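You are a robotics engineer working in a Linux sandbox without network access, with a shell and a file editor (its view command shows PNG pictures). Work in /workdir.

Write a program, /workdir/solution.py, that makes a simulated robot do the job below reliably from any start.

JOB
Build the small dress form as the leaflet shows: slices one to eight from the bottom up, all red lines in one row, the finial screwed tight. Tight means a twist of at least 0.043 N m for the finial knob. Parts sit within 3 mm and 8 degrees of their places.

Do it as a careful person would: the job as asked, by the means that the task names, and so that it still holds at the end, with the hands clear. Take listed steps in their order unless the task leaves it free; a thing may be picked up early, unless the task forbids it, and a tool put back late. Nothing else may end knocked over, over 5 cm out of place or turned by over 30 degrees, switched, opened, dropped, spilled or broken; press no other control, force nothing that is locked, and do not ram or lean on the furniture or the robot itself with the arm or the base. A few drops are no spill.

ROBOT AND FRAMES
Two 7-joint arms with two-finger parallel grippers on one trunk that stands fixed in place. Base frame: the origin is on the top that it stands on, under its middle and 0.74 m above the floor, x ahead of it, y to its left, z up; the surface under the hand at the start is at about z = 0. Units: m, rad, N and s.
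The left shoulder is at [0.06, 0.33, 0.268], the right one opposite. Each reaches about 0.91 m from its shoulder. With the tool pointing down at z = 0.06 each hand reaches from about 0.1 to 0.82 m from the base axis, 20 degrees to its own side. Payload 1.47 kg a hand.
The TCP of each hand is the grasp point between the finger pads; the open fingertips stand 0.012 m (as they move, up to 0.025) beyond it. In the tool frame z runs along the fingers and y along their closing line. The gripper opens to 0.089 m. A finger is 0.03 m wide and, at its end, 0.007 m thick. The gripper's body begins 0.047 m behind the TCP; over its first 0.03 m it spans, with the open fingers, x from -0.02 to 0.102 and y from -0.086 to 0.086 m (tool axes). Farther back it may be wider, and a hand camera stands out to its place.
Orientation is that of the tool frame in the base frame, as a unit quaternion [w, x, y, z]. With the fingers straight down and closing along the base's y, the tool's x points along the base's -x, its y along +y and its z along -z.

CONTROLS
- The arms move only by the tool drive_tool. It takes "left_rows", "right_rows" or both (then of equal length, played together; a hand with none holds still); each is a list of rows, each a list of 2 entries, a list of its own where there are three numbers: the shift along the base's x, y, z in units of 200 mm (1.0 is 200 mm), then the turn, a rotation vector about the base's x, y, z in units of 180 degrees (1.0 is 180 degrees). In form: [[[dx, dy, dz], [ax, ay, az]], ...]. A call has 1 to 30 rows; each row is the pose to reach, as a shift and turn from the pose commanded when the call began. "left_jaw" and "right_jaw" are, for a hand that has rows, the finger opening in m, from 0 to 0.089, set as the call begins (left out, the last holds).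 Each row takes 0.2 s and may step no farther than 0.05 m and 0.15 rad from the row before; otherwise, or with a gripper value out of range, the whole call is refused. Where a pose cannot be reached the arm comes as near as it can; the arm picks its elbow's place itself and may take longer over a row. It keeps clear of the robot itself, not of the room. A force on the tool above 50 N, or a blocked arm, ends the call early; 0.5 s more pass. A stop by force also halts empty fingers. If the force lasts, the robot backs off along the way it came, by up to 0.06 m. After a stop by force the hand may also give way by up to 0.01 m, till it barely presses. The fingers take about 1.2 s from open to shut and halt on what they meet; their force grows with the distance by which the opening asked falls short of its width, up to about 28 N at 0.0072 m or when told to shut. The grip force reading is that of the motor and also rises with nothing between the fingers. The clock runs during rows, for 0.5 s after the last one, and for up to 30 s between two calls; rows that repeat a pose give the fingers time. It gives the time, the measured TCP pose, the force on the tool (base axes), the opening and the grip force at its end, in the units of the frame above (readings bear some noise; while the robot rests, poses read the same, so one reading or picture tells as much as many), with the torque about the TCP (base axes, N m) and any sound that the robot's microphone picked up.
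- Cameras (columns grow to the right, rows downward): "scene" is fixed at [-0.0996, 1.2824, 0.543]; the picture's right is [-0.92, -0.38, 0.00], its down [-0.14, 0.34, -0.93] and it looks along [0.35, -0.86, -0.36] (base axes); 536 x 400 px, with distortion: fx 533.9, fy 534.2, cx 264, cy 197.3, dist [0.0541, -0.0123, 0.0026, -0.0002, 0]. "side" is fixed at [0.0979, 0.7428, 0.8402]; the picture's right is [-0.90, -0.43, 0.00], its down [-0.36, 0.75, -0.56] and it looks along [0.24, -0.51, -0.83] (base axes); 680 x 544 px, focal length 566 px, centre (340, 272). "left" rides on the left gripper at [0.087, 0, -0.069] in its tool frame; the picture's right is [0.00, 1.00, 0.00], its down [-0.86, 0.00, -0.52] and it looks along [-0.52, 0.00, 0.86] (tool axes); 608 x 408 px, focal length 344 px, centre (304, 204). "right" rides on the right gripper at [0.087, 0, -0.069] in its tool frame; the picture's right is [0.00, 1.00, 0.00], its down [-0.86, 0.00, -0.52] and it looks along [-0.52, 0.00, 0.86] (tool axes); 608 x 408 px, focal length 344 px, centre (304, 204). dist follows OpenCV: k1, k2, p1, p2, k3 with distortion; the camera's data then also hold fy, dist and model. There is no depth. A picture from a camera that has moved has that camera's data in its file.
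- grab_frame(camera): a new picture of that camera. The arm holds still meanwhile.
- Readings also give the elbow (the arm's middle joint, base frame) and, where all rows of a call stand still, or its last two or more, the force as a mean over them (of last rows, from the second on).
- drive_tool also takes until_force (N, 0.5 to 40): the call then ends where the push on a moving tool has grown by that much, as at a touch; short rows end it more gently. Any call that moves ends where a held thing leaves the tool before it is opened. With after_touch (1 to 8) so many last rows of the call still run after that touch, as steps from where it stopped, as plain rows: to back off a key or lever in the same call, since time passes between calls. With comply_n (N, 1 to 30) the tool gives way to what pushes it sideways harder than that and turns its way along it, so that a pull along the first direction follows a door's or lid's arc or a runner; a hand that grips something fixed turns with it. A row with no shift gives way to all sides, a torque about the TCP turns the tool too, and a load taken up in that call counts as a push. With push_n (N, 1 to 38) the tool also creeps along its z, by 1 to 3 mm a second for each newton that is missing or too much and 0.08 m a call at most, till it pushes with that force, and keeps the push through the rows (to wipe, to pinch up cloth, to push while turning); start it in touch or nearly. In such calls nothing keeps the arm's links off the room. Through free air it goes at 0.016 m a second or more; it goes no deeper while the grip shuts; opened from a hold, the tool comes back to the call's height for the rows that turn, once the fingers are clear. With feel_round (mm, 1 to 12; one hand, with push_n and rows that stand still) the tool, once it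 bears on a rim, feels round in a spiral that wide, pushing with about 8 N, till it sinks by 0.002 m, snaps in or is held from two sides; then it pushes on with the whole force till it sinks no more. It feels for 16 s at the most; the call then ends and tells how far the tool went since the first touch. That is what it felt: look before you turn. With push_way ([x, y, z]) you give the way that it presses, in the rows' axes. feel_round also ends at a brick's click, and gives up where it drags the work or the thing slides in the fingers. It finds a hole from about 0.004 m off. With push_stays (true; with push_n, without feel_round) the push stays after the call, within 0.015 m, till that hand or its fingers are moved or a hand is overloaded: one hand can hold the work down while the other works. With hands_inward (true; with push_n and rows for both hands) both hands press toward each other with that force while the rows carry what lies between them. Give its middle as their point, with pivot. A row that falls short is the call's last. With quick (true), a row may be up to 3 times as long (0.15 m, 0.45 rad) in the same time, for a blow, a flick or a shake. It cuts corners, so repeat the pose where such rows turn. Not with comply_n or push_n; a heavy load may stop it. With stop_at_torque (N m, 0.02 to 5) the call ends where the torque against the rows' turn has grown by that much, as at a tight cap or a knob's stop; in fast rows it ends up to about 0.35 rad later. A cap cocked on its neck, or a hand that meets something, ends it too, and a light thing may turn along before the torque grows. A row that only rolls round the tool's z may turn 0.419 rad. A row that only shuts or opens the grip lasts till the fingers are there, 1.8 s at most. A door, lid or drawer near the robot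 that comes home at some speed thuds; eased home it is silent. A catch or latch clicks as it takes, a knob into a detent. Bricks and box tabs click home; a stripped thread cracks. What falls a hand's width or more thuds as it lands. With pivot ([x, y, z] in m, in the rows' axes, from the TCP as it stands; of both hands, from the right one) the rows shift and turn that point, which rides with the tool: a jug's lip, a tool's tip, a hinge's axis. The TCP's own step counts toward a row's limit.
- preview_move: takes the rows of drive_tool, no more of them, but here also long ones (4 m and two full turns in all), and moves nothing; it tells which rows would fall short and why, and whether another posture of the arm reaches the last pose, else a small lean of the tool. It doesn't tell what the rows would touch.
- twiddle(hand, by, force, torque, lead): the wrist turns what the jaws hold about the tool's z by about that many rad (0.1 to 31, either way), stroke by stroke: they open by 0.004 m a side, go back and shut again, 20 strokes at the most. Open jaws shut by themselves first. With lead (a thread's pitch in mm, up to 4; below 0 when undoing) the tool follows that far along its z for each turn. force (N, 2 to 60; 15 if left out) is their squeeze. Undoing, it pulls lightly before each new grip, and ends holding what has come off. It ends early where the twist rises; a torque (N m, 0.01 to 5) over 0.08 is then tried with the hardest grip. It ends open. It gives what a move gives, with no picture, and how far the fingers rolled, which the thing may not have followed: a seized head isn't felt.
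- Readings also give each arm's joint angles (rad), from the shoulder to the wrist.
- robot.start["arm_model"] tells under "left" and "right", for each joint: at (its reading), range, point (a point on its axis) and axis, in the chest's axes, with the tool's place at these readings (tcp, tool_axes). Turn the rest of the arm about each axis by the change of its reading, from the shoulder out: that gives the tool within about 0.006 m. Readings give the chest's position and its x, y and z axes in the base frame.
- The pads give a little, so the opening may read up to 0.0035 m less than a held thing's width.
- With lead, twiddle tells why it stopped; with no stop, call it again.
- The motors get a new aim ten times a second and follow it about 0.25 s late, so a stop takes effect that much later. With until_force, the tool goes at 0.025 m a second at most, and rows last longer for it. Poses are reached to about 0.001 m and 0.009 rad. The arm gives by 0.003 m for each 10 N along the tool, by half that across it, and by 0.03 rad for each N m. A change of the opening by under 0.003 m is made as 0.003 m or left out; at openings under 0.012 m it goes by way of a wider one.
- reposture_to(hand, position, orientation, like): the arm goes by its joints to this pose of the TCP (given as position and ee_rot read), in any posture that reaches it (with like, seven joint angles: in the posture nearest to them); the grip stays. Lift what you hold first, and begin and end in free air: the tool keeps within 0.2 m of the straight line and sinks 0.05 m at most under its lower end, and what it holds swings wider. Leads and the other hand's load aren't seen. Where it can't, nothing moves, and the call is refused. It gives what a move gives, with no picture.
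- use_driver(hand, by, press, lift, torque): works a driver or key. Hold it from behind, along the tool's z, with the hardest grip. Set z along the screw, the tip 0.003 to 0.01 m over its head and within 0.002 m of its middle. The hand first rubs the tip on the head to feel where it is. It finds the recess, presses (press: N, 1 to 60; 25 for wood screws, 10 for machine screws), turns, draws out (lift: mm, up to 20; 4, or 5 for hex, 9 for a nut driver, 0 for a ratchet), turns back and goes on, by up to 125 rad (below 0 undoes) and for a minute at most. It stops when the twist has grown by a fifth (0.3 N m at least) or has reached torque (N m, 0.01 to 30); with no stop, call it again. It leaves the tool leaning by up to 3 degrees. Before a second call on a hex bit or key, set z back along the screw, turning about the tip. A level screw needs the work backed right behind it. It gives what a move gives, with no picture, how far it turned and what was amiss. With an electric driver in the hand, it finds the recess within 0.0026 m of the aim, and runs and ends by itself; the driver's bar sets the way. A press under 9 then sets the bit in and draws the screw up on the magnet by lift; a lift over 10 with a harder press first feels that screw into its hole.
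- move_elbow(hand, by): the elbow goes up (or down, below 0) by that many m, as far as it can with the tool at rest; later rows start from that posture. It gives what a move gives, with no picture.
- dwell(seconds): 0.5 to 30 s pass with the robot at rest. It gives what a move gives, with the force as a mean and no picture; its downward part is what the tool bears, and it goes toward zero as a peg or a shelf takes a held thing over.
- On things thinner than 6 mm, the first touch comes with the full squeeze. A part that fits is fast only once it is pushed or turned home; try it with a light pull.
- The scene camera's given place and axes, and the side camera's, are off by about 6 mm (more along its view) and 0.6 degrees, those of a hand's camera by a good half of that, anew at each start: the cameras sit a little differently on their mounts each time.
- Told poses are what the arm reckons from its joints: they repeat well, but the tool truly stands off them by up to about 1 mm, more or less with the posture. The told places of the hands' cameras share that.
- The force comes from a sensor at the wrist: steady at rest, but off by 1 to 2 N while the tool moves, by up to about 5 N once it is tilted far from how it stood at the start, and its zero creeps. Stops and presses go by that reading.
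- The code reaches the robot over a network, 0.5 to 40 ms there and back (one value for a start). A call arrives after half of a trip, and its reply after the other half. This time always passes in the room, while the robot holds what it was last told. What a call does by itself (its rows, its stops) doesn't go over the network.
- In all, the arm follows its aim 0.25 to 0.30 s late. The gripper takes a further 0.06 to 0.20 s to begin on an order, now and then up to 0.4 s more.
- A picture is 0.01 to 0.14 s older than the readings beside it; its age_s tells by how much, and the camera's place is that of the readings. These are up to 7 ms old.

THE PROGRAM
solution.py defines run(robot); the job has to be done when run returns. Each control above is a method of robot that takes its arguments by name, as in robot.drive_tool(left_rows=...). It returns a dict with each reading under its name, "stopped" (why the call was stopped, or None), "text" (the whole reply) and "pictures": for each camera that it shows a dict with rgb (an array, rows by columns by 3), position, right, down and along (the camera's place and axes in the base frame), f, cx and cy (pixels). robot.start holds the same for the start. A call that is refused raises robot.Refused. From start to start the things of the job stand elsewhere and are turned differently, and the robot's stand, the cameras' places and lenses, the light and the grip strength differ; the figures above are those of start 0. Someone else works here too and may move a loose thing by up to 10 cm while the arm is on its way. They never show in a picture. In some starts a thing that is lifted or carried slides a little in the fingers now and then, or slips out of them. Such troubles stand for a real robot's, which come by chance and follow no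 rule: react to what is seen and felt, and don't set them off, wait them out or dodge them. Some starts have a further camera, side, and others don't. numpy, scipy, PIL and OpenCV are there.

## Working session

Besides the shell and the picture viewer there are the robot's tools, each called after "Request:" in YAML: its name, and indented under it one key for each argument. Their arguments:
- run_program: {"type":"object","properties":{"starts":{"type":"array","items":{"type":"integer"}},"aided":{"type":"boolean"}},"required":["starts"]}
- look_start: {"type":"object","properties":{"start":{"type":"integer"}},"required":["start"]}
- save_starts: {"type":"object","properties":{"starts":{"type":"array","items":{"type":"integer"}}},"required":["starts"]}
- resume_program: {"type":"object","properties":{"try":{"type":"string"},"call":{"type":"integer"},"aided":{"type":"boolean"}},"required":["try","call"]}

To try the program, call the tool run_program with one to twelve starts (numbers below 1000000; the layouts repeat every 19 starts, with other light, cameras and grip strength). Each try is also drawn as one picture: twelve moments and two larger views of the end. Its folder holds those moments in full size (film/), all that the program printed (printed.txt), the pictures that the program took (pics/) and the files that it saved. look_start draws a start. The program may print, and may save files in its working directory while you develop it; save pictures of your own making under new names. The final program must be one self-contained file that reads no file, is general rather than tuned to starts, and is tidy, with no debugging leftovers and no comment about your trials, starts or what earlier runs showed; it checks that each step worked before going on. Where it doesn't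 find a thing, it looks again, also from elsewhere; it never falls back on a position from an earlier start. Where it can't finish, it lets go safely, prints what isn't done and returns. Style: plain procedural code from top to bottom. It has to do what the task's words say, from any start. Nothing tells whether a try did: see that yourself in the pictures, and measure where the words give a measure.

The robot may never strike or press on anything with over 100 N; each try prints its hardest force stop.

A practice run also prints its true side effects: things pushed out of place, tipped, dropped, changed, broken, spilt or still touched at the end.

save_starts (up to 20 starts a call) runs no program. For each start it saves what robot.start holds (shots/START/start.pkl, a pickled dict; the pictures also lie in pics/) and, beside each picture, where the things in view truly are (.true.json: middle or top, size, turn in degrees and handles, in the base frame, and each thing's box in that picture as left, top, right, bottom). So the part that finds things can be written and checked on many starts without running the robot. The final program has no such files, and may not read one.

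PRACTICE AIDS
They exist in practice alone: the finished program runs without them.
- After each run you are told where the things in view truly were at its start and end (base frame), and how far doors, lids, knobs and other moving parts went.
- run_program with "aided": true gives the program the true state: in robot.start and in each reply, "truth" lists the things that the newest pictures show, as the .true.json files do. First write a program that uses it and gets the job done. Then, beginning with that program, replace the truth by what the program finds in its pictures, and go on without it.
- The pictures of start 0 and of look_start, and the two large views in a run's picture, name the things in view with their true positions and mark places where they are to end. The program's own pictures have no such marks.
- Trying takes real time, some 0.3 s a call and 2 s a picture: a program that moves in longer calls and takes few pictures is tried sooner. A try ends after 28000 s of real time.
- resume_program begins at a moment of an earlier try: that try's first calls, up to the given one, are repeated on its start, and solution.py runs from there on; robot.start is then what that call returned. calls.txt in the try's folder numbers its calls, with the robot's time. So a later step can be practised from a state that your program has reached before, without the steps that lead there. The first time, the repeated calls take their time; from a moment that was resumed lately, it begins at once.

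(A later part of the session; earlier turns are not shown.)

Request:
run_program:
  starts: [223,224,225,226,227,228,229,230,231,232]

```text
start 223: the program ran to its end; ended at 829 s after 497 calls; force stops 0; side effects: none; picture: runs/075_start223/film.png
truly, at the start (base frame, m): dress form foot middle [0.254, 0.015, 0.015], turned 24.0 degrees; turned stem middle [0.054, -0.158, 0.018], turned -131.0 degrees; oval plate middle [0.172, 0.173, 0.016], turned -90.0 degrees; thigh slice middle [0.277, -0.164, 0.019], turned -89.0 degrees; hip slice middle [0.345, 0.297, 0.019], turned -97.0 degrees; high hip slice middle [0.357, -0.292, 0.019], turned -84.0 degrees; waist slice middle [0.242, 0.148, 0.019], turned -90.0 degrees; midriff slice middle [0.267, -0.288, 0.019], turned -87.0 degrees; bust slice middle [0.068, 0.197, 0.013], turned 18.0 degrees; chest slice middle [0.357, -0.168, 0.019], turned -91.0 degrees; shoulder slice middle [0.201, 0.29, 0.019], turned -142.0 degrees; neck block middle [0.315, 0.182, 0.018], turned 114.0 degrees; finial knob middle [0.167, -0.203, 0.017], turned -51.0 degrees; dress form leaflet middle [0.529, -0.001, 0.133], turned -89.0 degrees; stem tray middle [0.273, -0.226, 0.005], turned -93.0 degrees; slice tray middle [0.257, 0.235, 0.005], turned -90.0 degrees
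truly, at the end (base frame, m): dress form foot middle [0.254, 0.015, 0.015], turned 24.0 degrees; turned stem middle [0.254, 0.015, 0.036], turned -155.0 degrees; oval plate middle [0.254, 0.016, 0.056], turned 25.0 degrees; thigh slice middle [0.253, 0.017, 0.071], turned 25.0 degrees; hip slice middle [0.253, 0.018, 0.089], turned 26.0 degrees; high hip slice middle [0.253, 0.017, 0.107], turned 26.0 degrees; waist slice middle [0.254, 0.016, 0.124], turned 26.0 degrees; midriff slice middle [0.255, 0.013, 0.142], turned 27.0 degrees; bust slice middle [0.255, 0.012, 0.16], turned 27.0 degrees; chest slice middle [0.255, 0.012, 0.178], turned 26.0 degrees; shoulder slice middle [0.253, 0.015, 0.196], turned 24.0 degrees; neck block middle [0.253, 0.016, 0.213], turned 24.0 degrees; finial knob middle [0.253, 0.016, 0.228], turned -58.0 degrees; yellow t-shirt middle [0.241, 0.557, 0.032], its own corners (two of the hem, then the upper outer ends) [[0.237, 0.636, 0.001], [0.245, 0.564, 0.001], [0.143, 0.508, 0.001], [0.318, 0.612, 0.001]], the middle of its top edge [0.218, 0.473, 0.005], 20% lying open; stem tray middle [0.273, -0.226, 0.005], turned -93.0 degrees; slice tray middle [0.257, 0.235, 0.005], turned -90.0 degrees
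The right hand has lost hold of: plate
The dress form is built and its finial is tight.

start 224: the program ran to its end; ended at 727 s after 435 calls; force stops 0; side effects: none; picture: runs/075_start224/film.png
truly, at the start (base frame, m): dress form foot middle [0.345, 0.114, 0.015], turned 8.0 degrees; turned stem middle [0.271, -0.053, 0.024], turned -90.0 degrees; oval plate middle [0.272, 0.273, 0.016], turned -90.0 degrees; thigh slice middle [0.359, -0.053, 0.019], turned -86.0 degrees; hip slice middle [0.445, 0.397, 0.019], turned -97.0 degrees; high hip slice middle [0.338, -0.145, 0.019], turned -15.0 degrees; waist slice middle [0.353, 0.248, 0.019], turned 176.0 degrees; midriff slice middle [0.248, -0.268, 0.013], turned 174.0 degrees; bust slice middle [0.285, 0.428, 0.019], turned 178.0 degrees; chest slice middle [0.458, -0.141, 0.019], turned 96.0 degrees; shoulder slice middle [0.144, 0.44, 0.013], turned -126.0 degrees; neck block middle [0.414, 0.282, 0.018], turned 89.0 degrees; finial knob middle [0.314, -0.269, 0.011], turned -121.0 degrees; stem tray middle [0.357, -0.115, 0.005], turned -90.0 degrees; dress form leaflet middle [0.625, 0.07, 0.133], turned -89.0 degrees; slice tray middle [0.357, 0.335, 0.005], turned -90.0 degrees
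truly, at the end (base frame, m): dress form foot middle [0.345, 0.114, 0.015], turned 8.0 degrees; turned stem middle [0.345, 0.114, 0.036], turned -82.0 degrees; oval plate middle [0.345, 0.115, 0.056], turned 8.0 degrees; thigh slice middle [0.345, 0.117, 0.071], turned 8.0 degrees; hip slice middle [0.345, 0.117, 0.089], turned 9.0 degrees; high hip slice middle [0.346, 0.116, 0.107], turned 8.0 degrees; waist slice middle [0.346, 0.114, 0.124], turned 9.0 degrees; midriff slice middle [0.347, 0.112, 0.142], turned 9.0 degrees; bust slice middle [0.347, 0.11, 0.16], turned 9.0 degrees; chest slice middle [0.347, 0.11, 0.178], turned 8.0 degrees; shoulder slice middle [0.346, 0.114, 0.196], turned 6.0 degrees; neck block middle [0.346, 0.115, 0.213], turned 7.0 degrees; finial knob middle [0.346, 0.115, 0.228], turned -22.0 degrees; yellow t-shirt middle [0.341, 0.657, 0.032], its own corners (two of the hem, then the upper outer ends) [[0.337, 0.736, 0.001], [0.345, 0.664, 0.001], [0.243, 0.608, 0.001], [0.418, 0.712, 0.001]], the middle of its top edge [0.318, 0.573, 0.005], 20% lying open; stem tray middle [0.357, -0.115, 0.005], turned -90.0 degrees; slice tray middle [0.357, 0.335, 0.005], turned -90.0 degrees
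The dress form is built and its finial is tight.

start 225: the program ran to its end; ended at 766 s after 459 calls; force stops 0; side effects: none; picture: runs/075_start225/film.png
truly, at the start (base frame, m): dress form foot middle [0.316, 0.217, 0.015], turned -69.0 degrees; turned stem middle [0.127, 0.042, 0.018], turned 119.0 degrees; oval plate middle [0.272, 0.373, 0.016], turned -90.0 degrees; thigh slice middle [0.359, 0.047, 0.019], turned -86.0 degrees; hip slice middle [0.445, 0.497, 0.019], turned -97.0 degrees; high hip slice middle [0.265, -0.068, 0.019], turned -40.0 degrees; waist slice middle [0.356, 0.373, 0.019], turned -93.0 degrees; midriff slice middle [0.354, -0.077, 0.019], turned -84.0 degrees; bust slice middle [0.146, 0.455, 0.013], turned 78.0 degrees; chest slice middle [0.45, -0.012, 0.019], turned 119.0 degrees; shoulder slice middle [0.356, 0.497, 0.019], turned -82.0 degrees; neck block middle [0.443, 0.373, 0.018], turned -90.0 degrees; finial knob middle [0.326, -0.159, 0.011], turned -170.0 degrees; stem tray middle [0.357, -0.015, 0.005], turned -90.0 degrees; yellow t-shirt middle [0.341, 0.757, 0.032], its own corners (two of the hem, then the upper outer ends) [[0.337, 0.836, 0.001], [0.345, 0.764, 0.001], [0.243, 0.708, 0.001], [0.418, 0.812, 0.001]], the middle of its top edge [0.318, 0.673, 0.005], 20% lying open; dress form leaflet middle [0.617, 0.224, 0.133], turned -91.0 degrees
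truly, at the end (base frame, m): dress form foot middle [0.317, 0.217, 0.015], turned -69.0 degrees; turned stem middle [0.317, 0.217, 0.036], turned 111.0 degrees; oval plate middle [0.317, 0.217, 0.056], turned -69.0 degrees; thigh slice middle [0.318, 0.218, 0.071], turned -69.0 degrees; hip slice middle [0.318, 0.218, 0.089], turned -69.0 degrees; high hip slice middle [0.317, 0.218, 0.107], turned -69.0 degrees; waist slice middle [0.316, 0.217, 0.124], turned -68.0 degrees; midriff slice middle [0.313, 0.217, 0.142], turned -68.0 degrees; bust slice middle [0.312, 0.215, 0.16], turned -67.0 degrees; chest slice middle [0.312, 0.216, 0.178], turned -67.0 degrees; shoulder slice middle [0.315, 0.217, 0.196], turned -68.0 degrees; neck block middle [0.316, 0.218, 0.213], turned -157.0 degrees; finial knob middle [0.316, 0.218, 0.228], turned -176.0 degrees; yellow t-shirt middle [0.341, 0.757, 0.032], its own corners (two of the hem, then the upper outer ends) [[0.337, 0.836, 0.001], [0.345, 0.764, 0.001], [0.243, 0.708, 0.001], [0.418, 0.812, 0.001]], the middle of its top edge [0.318, 0.673, 0.005], 20% lying open; slice tray middle [0.357, 0.435, 0.005], turned -90.0 degrees; stem tray middle [0.357, -0.015, 0.005], turned -90.0 degrees
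The dress form is built and its finial is tight.

start 226: the program ran to its end; ended at 778 s after 453 calls; force stops 0; side effects: none; picture: runs/075_start226/film.png
truly, at the start (base frame, m): dress form foot middle [0.333, 0.169, 0.015], turned 106.0 degrees; turned stem middle [0.201, -0.003, 0.024], turned -89.0 degrees; oval plate middle [0.222, 0.323, 0.016], turned -90.0 degrees; thigh slice middle [0.284, -0.01, 0.019], turned 2.0 degrees; hip slice middle [0.395, 0.447, 0.019], turned -97.0 degrees; high hip slice middle [0.339, -0.15, 0.019], turned 104.0 degrees; waist slice middle [0.31, 0.295, 0.019], turned -108.0 degrees; midriff slice middle [0.208, -0.149, 0.019], turned 59.0 degrees; bust slice middle [0.106, 0.464, 0.013], turned -31.0 degrees; chest slice middle [0.368, -0.002, 0.019], turned -87.0 degrees; shoulder slice middle [0.307, 0.463, 0.019], turned -87.0 degrees; neck block middle [0.399, 0.341, 0.018], turned 7.0 degrees; finial knob middle [0.2, -0.066, 0.017], turned 149.0 degrees; stem tray middle [0.288, -0.065, 0.005], turned -89.0 degrees; dress form leaflet middle [0.566, 0.169, 0.133], turned -90.0 degrees; slice tray middle [0.307, 0.385, 0.005], turned -90.0 degrees
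truly, at the end (base frame, m): dress form foot middle [0.333, 0.169, 0.015], turned 106.0 degrees; turned stem middle [0.333, 0.168, 0.036], turned -73.0 degrees; oval plate middle [0.332, 0.168, 0.056], turned 107.0 degrees; thigh slice middle [0.331, 0.167, 0.071], turned 107.0 degrees; hip slice middle [0.331, 0.167, 0.089], turned 107.0 degrees; high hip slice middle [0.331, 0.168, 0.107], turned 108.0 degrees; waist slice middle [0.333, 0.169, 0.124], turned 108.0 degrees; midriff slice middle [0.336, 0.17, 0.142], turned 108.0 degrees; bust slice middle [0.337, 0.17, 0.16], turned 108.0 degrees; chest slice middle [0.337, 0.17, 0.178], turned 108.0 degrees; shoulder slice middle [0.334, 0.169, 0.196], turned 107.0 degrees; neck block middle [0.333, 0.169, 0.213], turned -72.0 degrees; finial knob middle [0.333, 0.169, 0.228], turned 164.0 degrees; yellow t-shirt middle [0.291, 0.707, 0.032], its own corners (two of the hem, then the upper outer ends) [[0.287, 0.786, 0.001], [0.295, 0.714, 0.001], [0.193, 0.658, 0.001], [0.368, 0.762, 0.001]], the middle of its top edge [0.268, 0.623, 0.005], 20% lying open; slice tray middle [0.307, 0.385, 0.005], turned -90.0 degrees; stem tray middle [0.288, -0.065, 0.005], turned -89.0 degrees
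The dress form is built and its finial is tight.

start 227: the program ran to its end; ended at 808 s after 467 calls; force stops 0; side effects: none; picture: runs/075_start227/film.png
truly, at the start (base frame, m): dress form foot middle [0.363, -0.001, 0.015], turned -178.0 degrees; turned stem middle [0.198, -0.158, 0.018], turned 79.0 degrees; oval plate middle [0.272, 0.173, 0.016], turned -90.0 degrees; thigh slice middle [0.371, -0.163, 0.019], turned -82.0 degrees; hip slice middle [0.445, 0.297, 0.019], turned -97.0 degrees; high hip slice middle [0.465, -0.281, 0.019], turned -77.0 degrees; waist slice middle [0.356, 0.173, 0.019], turned -93.0 degrees; midriff slice middle [0.375, -0.287, 0.019], turned -80.0 degrees; bust slice middle [0.154, 0.229, 0.013], turned 8.0 degrees; chest slice middle [0.45, -0.158, 0.019], turned -84.0 degrees; shoulder slice middle [0.356, 0.297, 0.019], turned -82.0 degrees; neck block middle [0.438, 0.143, 0.018], turned -178.0 degrees; finial knob middle [0.296, -0.34, 0.017], turned 19.0 degrees; stem tray middle [0.373, -0.225, 0.005], turned -86.0 degrees; dress form leaflet middle [0.632, 0.036, 0.133], turned -91.0 degrees; slice tray middle [0.357, 0.235, 0.005], turned -90.0 degrees
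truly, at the end (base frame, m): dress form foot middle [0.363, -0.001, 0.015], turned -178.0 degrees; turned stem middle [0.363, -0.001, 0.036], turned 94.0 degrees; oval plate middle [0.364, -0.002, 0.056], turned -176.0 degrees; thigh slice middle [0.364, -0.003, 0.071], turned -176.0 degrees; hip slice middle [0.364, -0.003, 0.089], turned -176.0 degrees; high hip slice middle [0.365, -0.002, 0.107], turned -175.0 degrees; waist slice middle [0.364, 0.0, 0.124], turned -175.0 degrees; midriff slice middle [0.364, 0.003, 0.142], turned -175.0 degrees; bust slice middle [0.363, 0.005, 0.16], turned -174.0 degrees; chest slice middle [0.364, 0.004, 0.178], turned -176.0 degrees; shoulder slice middle [0.364, 0.0, 0.196], turned -178.0 degrees; neck block middle [0.364, 0.0, 0.213], turned -177.0 degrees; finial knob middle [0.364, 0.0, 0.228], turned 3.0 degrees; yellow t-shirt middle [0.341, 0.557, 0.032], its own corners (two of the hem, then the upper outer ends) [[0.337, 0.636, 0.001], [0.345, 0.564, 0.001], [0.243, 0.508, 0.001], [0.418, 0.612, 0.001]], the middle of its top edge [0.318, 0.473, 0.005], 20% lying open; slice tray middle [0.357, 0.235, 0.005], turned -90.0 degrees; stem tray middle [0.373, -0.225, 0.005], turned -86.0 degrees
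The right hand has lost hold of: finial
The dress form is built and its finial is tight.

start 228: the program ran to its end; ended at 799 s after 495 calls; force stops 0; side effects: none; picture: runs/075_start228/film.png
truly, at the start (base frame, m): dress form foot middle [0.338, 0.162, 0.015], turned 110.0 degrees; turned stem middle [0.237, 0.002, 0.024], turned -93.0 degrees; oval plate middle [0.222, 0.323, 0.016], turned -90.0 degrees; thigh slice middle [0.325, -0.001, 0.019], turned -89.0 degrees; hip slice middle [0.395, 0.447, 0.019], turned -97.0 degrees; high hip slice middle [0.405, -0.129, 0.019], turned -84.0 degrees; waist slice middle [0.32, 0.321, 0.019], turned 41.0 degrees; midriff slice middle [0.301, -0.222, 0.013], turned 136.0 degrees; bust slice middle [0.216, 0.448, 0.019], turned -99.0 degrees; chest slice middle [0.404, -0.005, 0.019], turned -91.0 degrees; shoulder slice middle [0.079, 0.458, 0.013], turned -35.0 degrees; neck block middle [0.327, 0.462, 0.018], turned -56.0 degrees; finial knob middle [0.216, -0.173, 0.017], turned -119.0 degrees; stem tray middle [0.32, -0.063, 0.005], turned -93.0 degrees; slice tray middle [0.307, 0.385, 0.005], turned -90.0 degrees; dress form leaflet middle [0.581, 0.117, 0.133], turned -89.0 degrees
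truly, at the end (base frame, m): dress form foot middle [0.338, 0.162, 0.015], turned 110.0 degrees; turned stem middle [0.338, 0.162, 0.036], turned -69.0 degrees; oval plate middle [0.337, 0.162, 0.056], turned 112.0 degrees; thigh slice middle [0.336, 0.161, 0.071], turned 111.0 degrees; hip slice middle [0.336, 0.161, 0.089], turned 111.0 degrees; high hip slice middle [0.337, 0.161, 0.107], turned 111.0 degrees; waist slice middle [0.338, 0.162, 0.124], turned 111.0 degrees; midriff slice middle [0.341, 0.163, 0.142], turned 111.0 degrees; bust slice middle [0.343, 0.164, 0.16], turned 111.0 degrees; chest slice middle [0.343, 0.163, 0.178], turned 111.0 degrees; shoulder slice middle [0.339, 0.162, 0.196], turned 110.0 degrees; neck block middle [0.339, 0.162, 0.213], turned -159.0 degrees; finial knob middle [0.339, 0.162, 0.228], turned -66.0 degrees; yellow t-shirt middle [0.291, 0.707, 0.032], its own corners (two of the hem, then the upper outer ends) [[0.287, 0.786, 0.001], [0.295, 0.714, 0.001], [0.193, 0.658, 0.001], [0.368, 0.762, 0.001]], the middle of its top edge [0.268, 0.623, 0.005], 20% lying open; stem tray middle [0.32, -0.064, 0.005], turned -92.0 degrees; slice tray middle [0.307, 0.385, 0.005], turned -90.0 degrees
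The dress form is built and its finial is tight.

start 229: the program ran to its end; ended at 662 s after 398 calls; force stops 0; side effects: none; picture: runs/075_start229/film.png
truly, at the start (base frame, m): dress form foot middle [0.283, -0.095, 0.015], turned -95.0 degrees; turned stem middle [0.262, -0.252, 0.024], turned -98.0 degrees; oval plate middle [0.272, 0.073, 0.016], turned -90.0 degrees; thigh slice middle [0.349, -0.263, 0.019], turned -94.0 degrees; hip slice middle [0.445, 0.197, 0.019], turned -97.0 degrees; high hip slice middle [0.419, -0.379, 0.019], turned 68.0 degrees; waist slice middle [0.356, 0.073, 0.019], turned -93.0 degrees; midriff slice middle [0.328, -0.386, 0.019], turned -92.0 degrees; bust slice middle [0.136, 0.175, 0.013], turned 75.0 degrees; chest slice middle [0.428, -0.274, 0.019], turned -96.0 degrees; shoulder slice middle [0.335, 0.17, 0.019], turned 158.0 degrees; neck block middle [0.414, 0.09, 0.018], turned 126.0 degrees; finial knob middle [0.276, -0.351, 0.017], turned 174.0 degrees; dress form leaflet middle [0.616, -0.065, 0.133], turned -89.0 degrees; stem tray middle [0.339, -0.325, 0.005], turned -98.0 degrees; slice tray middle [0.357, 0.135, 0.005], turned -90.0 degrees
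truly, at the end (base frame, m): dress form foot middle [0.284, -0.095, 0.015], turned -95.0 degrees; turned stem middle [0.283, -0.095, 0.036], turned -94.0 degrees; oval plate middle [0.285, -0.095, 0.056], turned -93.0 degrees; thigh slice middle [0.286, -0.094, 0.071], turned -93.0 degrees; hip slice middle [0.286, -0.094, 0.089], turned -93.0 degrees; high hip slice middle [0.286, -0.094, 0.107], turned -93.0 degrees; waist slice middle [0.284, -0.094, 0.124], turned -94.0 degrees; midriff slice middle [0.281, -0.094, 0.142], turned -94.0 degrees; bust slice middle [0.28, -0.094, 0.16], turned -94.0 degrees; chest slice middle [0.28, -0.094, 0.178], turned -94.0 degrees; shoulder slice middle [0.283, -0.094, 0.196], turned -96.0 degrees; neck block middle [0.284, -0.094, 0.213], turned 87.0 degrees; finial knob middle [0.284, -0.094, 0.228], turned 133.0 degrees; yellow t-shirt middle [0.341, 0.457, 0.032], its own corners (two of the hem, then the upper outer ends) [[0.337, 0.536, 0.001], [0.345, 0.464, 0.001], [0.243, 0.408, 0.001], [0.418, 0.512, 0.001]], the middle of its top edge [0.318, 0.373, 0.005], 20% lying open; slice tray middle [0.357, 0.135, 0.005], turned -90.0 degrees; stem tray middle [0.339, -0.325, 0.005], turned -98.0 degrees
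The dress form is built and its finial is tight.

start 230: the program ran to its end; ended at 734 s after 440 calls; force stops 0; side effects: none; picture: runs/075_start230/film.png
truly, at the start (base frame, m): dress form foot middle [0.378, 0.206, 0.015], turned 119.0 degrees; turned stem middle [0.162, 0.05, 0.018], turned 171.0 degrees; oval plate middle [0.272, 0.373, 0.016], turned -90.0 degrees; thigh slice middle [0.359, 0.047, 0.019], turned -86.0 degrees; hip slice middle [0.445, 0.497, 0.019], turned -97.0 degrees; high hip slice middle [0.384, -0.078, 0.019], turned 143.0 degrees; waist slice middle [0.356, 0.373, 0.019], turned -93.0 degrees; midriff slice middle [0.275, -0.002, 0.019], turned 127.0 degrees; bust slice middle [0.153, 0.46, 0.013], turned 119.0 degrees; chest slice middle [0.438, 0.047, 0.019], turned -88.0 degrees; shoulder slice middle [0.346, 0.508, 0.019], turned 95.0 degrees; neck block middle [0.458, 0.398, 0.018], turned -50.0 degrees; finial knob middle [0.311, -0.129, 0.017], turned 114.0 degrees; dress form leaflet middle [0.622, 0.242, 0.133], turned -90.0 degrees; slice tray middle [0.357, 0.435, 0.005], turned -90.0 degrees; stem tray middle [0.357, -0.015, 0.005], turned -90.0 degrees
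truly, at the end (base frame, m): dress form foot middle [0.378, 0.206, 0.015], turned 119.0 degrees; turned stem middle [0.378, 0.206, 0.036], turned -150.0 degrees; oval plate middle [0.377, 0.205, 0.056], turned 121.0 degrees; thigh slice middle [0.376, 0.204, 0.071], turned 121.0 degrees; hip slice middle [0.376, 0.204, 0.089], turned 121.0 degrees; high hip slice middle [0.377, 0.205, 0.107], turned 120.0 degrees; waist slice middle [0.378, 0.206, 0.124], turned 120.0 degrees; midriff slice middle [0.38, 0.207, 0.142], turned 121.0 degrees; bust slice middle [0.381, 0.208, 0.16], turned 121.0 degrees; chest slice middle [0.381, 0.208, 0.178], turned 121.0 degrees; shoulder slice middle [0.378, 0.206, 0.196], turned 119.0 degrees; neck block middle [0.378, 0.206, 0.213], turned -150.0 degrees; finial knob middle [0.378, 0.206, 0.228], turned 178.0 degrees; yellow t-shirt middle [0.341, 0.757, 0.032], its own corners (two of the hem, then the upper outer ends) [[0.337, 0.836, 0.001], [0.345, 0.764, 0.001], [0.243, 0.708, 0.001], [0.418, 0.812, 0.001]], the middle of its top edge [0.318, 0.673, 0.005], 20% lying open; slice tray middle [0.357, 0.435, 0.005], turned -90.0 degrees; stem tray middle [0.357, -0.015, 0.005], turned -90.0 degrees
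The dress form is built and its finial is tight.

start 231: the program ran to its end; ended at 728 s after 432 calls; force stops 0; side effects: none; picture: runs/075_start231/film.png
truly, at the start (base frame, m): dress form foot middle [0.245, 0.164, 0.015], turned 15.0 degrees; turned stem middle [0.095, 0.008, 0.018], turned -89.0 degrees; oval plate middle [0.222, 0.323, 0.016], turned -90.0 degrees; thigh slice middle [0.25, -0.014, 0.019], turned 83.0 degrees; hip slice middle [0.395, 0.447, 0.019], turned -97.0 degrees; high hip slice middle [0.397, -0.145, 0.019], turned -87.0 degrees; waist slice middle [0.306, 0.323, 0.019], turned -93.0 degrees; midriff slice middle [0.32, -0.111, 0.019], turned 83.0 degrees; bust slice middle [0.101, 0.454, 0.013], turned 160.0 degrees; chest slice middle [0.404, -0.021, 0.019], turned -94.0 degrees; shoulder slice middle [0.306, 0.447, 0.019], turned -82.0 degrees; neck block middle [0.417, 0.311, 0.018], turned -157.0 degrees; finial knob middle [0.257, -0.106, 0.017], turned 176.0 degrees; dress form leaflet middle [0.578, 0.165, 0.133], turned -90.0 degrees; stem tray middle [0.316, -0.074, 0.005], turned -96.0 degrees; slice tray middle [0.307, 0.385, 0.005], turned -90.0 degrees
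truly, at the end (base frame, m): dress form foot middle [0.245, 0.164, 0.015], turned 15.0 degrees; turned stem middle [0.245, 0.163, 0.036], turned -75.0 degrees; oval plate middle [0.245, 0.164, 0.056], turned 16.0 degrees; thigh slice middle [0.245, 0.166, 0.071], turned 16.0 degrees; hip slice middle [0.244, 0.166, 0.089], turned 16.0 degrees; high hip slice middle [0.244, 0.165, 0.107], turned 16.0 degrees; waist slice middle [0.245, 0.164, 0.124], turned 17.0 degrees; midriff slice middle [0.245, 0.162, 0.142], turned 17.0 degrees; bust slice middle [0.246, 0.16, 0.16], turned 17.0 degrees; chest slice middle [0.246, 0.16, 0.178], turned 15.0 degrees; shoulder slice middle [0.244, 0.163, 0.196], turned 13.0 degrees; neck block middle [0.244, 0.164, 0.213], turned 105.0 degrees; finial knob middle [0.244, 0.164, 0.228], turned -140.0 degrees; yellow t-shirt middle [0.291, 0.707, 0.032], its own corners (two of the hem, then the upper outer ends) [[0.287, 0.786, 0.001], [0.295, 0.714, 0.001], [0.193, 0.658, 0.001], [0.368, 0.762, 0.001]], the middle of its top edge [0.268, 0.623, 0.005], 20% lying open; stem tray middle [0.316, -0.074, 0.005], turned -96.0 degrees; slice tray middle [0.307, 0.385, 0.005], turned -90.0 degrees
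The dress form is built and its finial is tight.

start 232: the program ran to its end; ended at 677 s after 398 calls; force stops 0; side effects: none; picture: runs/075_start232/film.png
truly, at the start (base frame, m): dress form foot middle [0.278, 0.213, 0.015], turned -135.0 degrees; turned stem middle [0.157, 0.067, 0.018], turned 121.0 degrees; oval plate middle [0.272, 0.373, 0.016], turned -90.0 degrees; thigh slice middle [0.359, 0.047, 0.019], turned -86.0 degrees; hip slice middle [0.445, 0.497, 0.019], turned -97.0 degrees; high hip slice middle [0.444, -0.077, 0.019], turned -81.0 degrees; waist slice middle [0.361, 0.345, 0.019], turned -105.0 degrees; midriff slice middle [0.32, -0.057, 0.019], turned 121.0 degrees; bust slice middle [0.161, 0.482, 0.013], turned -59.0 degrees; chest slice middle [0.438, 0.047, 0.019], turned -88.0 degrees; shoulder slice middle [0.356, 0.497, 0.019], turned -82.0 degrees; neck block middle [0.425, 0.366, 0.018], turned 154.0 degrees; finial knob middle [0.218, -0.162, 0.011], turned 57.0 degrees; slice tray middle [0.357, 0.435, 0.005], turned -90.0 degrees; dress form leaflet middle [0.619, 0.255, 0.133], turned -94.0 degrees; stem tray middle [0.357, -0.015, 0.005], turned -90.0 degrees
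truly, at the end (base frame, m): dress form foot middle [0.278, 0.213, 0.015], turned -135.0 degrees; turned stem middle [0.278, 0.213, 0.036], turned 136.0 degrees; oval plate middle [0.279, 0.212, 0.056], turned -134.0 degrees; thigh slice middle [0.28, 0.212, 0.071], turned -134.0 degrees; hip slice middle [0.279, 0.212, 0.089], turned -134.0 degrees; high hip slice middle [0.279, 0.212, 0.107], turned -134.0 degrees; waist slice middle [0.277, 0.213, 0.124], turned -134.0 degrees; midriff slice middle [0.275, 0.215, 0.142], turned -133.0 degrees; bust slice middle [0.274, 0.216, 0.16], turned -133.0 degrees; chest slice middle [0.274, 0.217, 0.178], turned -133.0 degrees; shoulder slice middle [0.277, 0.214, 0.196], turned -135.0 degrees; neck block middle [0.277, 0.214, 0.213], turned 137.0 degrees; finial knob middle [0.277, 0.214, 0.228], turned 77.0 degrees; yellow t-shirt middle [0.341, 0.757, 0.032], its own corners (two of the hem, then the upper outer ends) [[0.337, 0.836, 0.001], [0.345, 0.764, 0.001], [0.243, 0.708, 0.001], [0.418, 0.812, 0.001]], the middle of its top edge [0.318, 0.673, 0.005], 20% lying open; slice tray middle [0.357, 0.435, 0.005], turned -90.0 degrees; stem tray middle [0.357, -0.015, 0.005], turned -90.0 degrees
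The dress form is built and its finial is tight.
```

View /workdir/runs/075_start227/film.png

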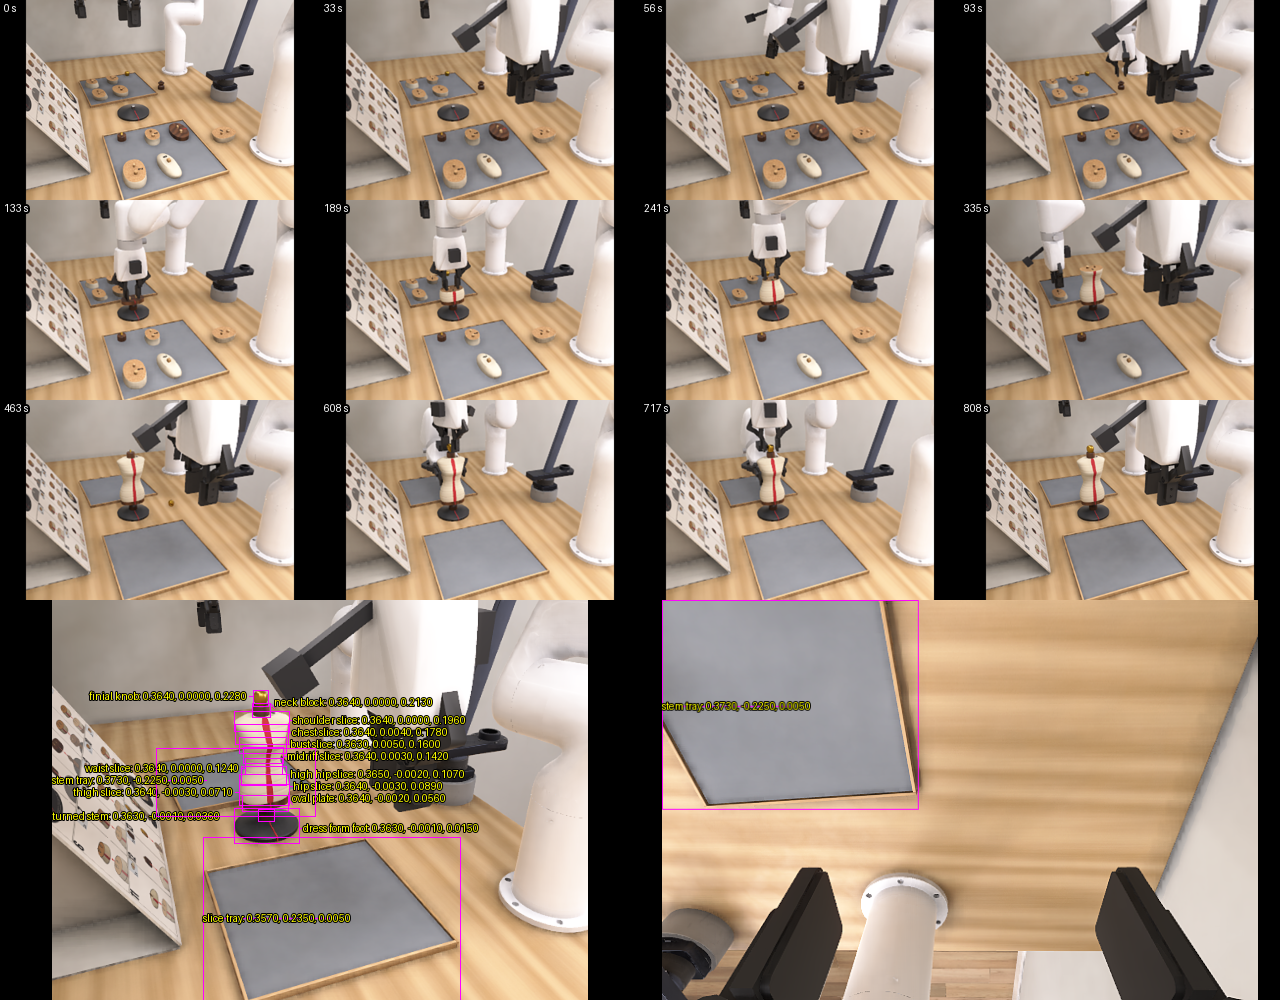

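```bash
cd /workdir && cmp solution.py runs/075_start227/solution.py && echo same && cp solution.py old/solution_075.py; grep -n "^import\|^from" solution.py; grep -n "print(" solution.py; grep -n -i "truth\|open(\|imwrite\|pickle\|start [0-9]\|trial\|debug" solution.py; head -20 solution.py
```

```text
same
6:from itertools import product
8:import cv2
9:import numpy as np
10:from scipy.spatial.distance import cdist
11:from scipy.spatial.transform import Rotation
1836:        print(f"The {hand} hand has lost hold of: {name}")
2034:    print("Not done: " + undone if undone else "The dress form is built and its finial is tight.")
"""Builds the small dress form: stem, plate, slices one to eight, neck block and finial on the foot.

Each hand camera is calibrated on the spot. Parts are found in a survey and measured by fitting their
outlines to close pictures: before the grasp, in the fingers, and on the form. Units: m, rad, N.
"""
from itertools import product

import cv2
import numpy as np
from scipy.spatial.distance import cdist
from scipy.spatial.transform import Rotation

HANDS = ("left", "right")
UP = np.array([0.0, 0.0, 1.0])
OPEN = 0.089
TRAY = 0.006    # height of a tray's floor
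WALL = 0.675    # how far the wall may stand to the right of the work
SKEWS = np.radians([0, -5, 5, -10, 10, -15, 15, -20, 20])    # how a part may be turned from what is expected
TWIST = 0.07    # N m; the finial is tight from 0.043 on
```

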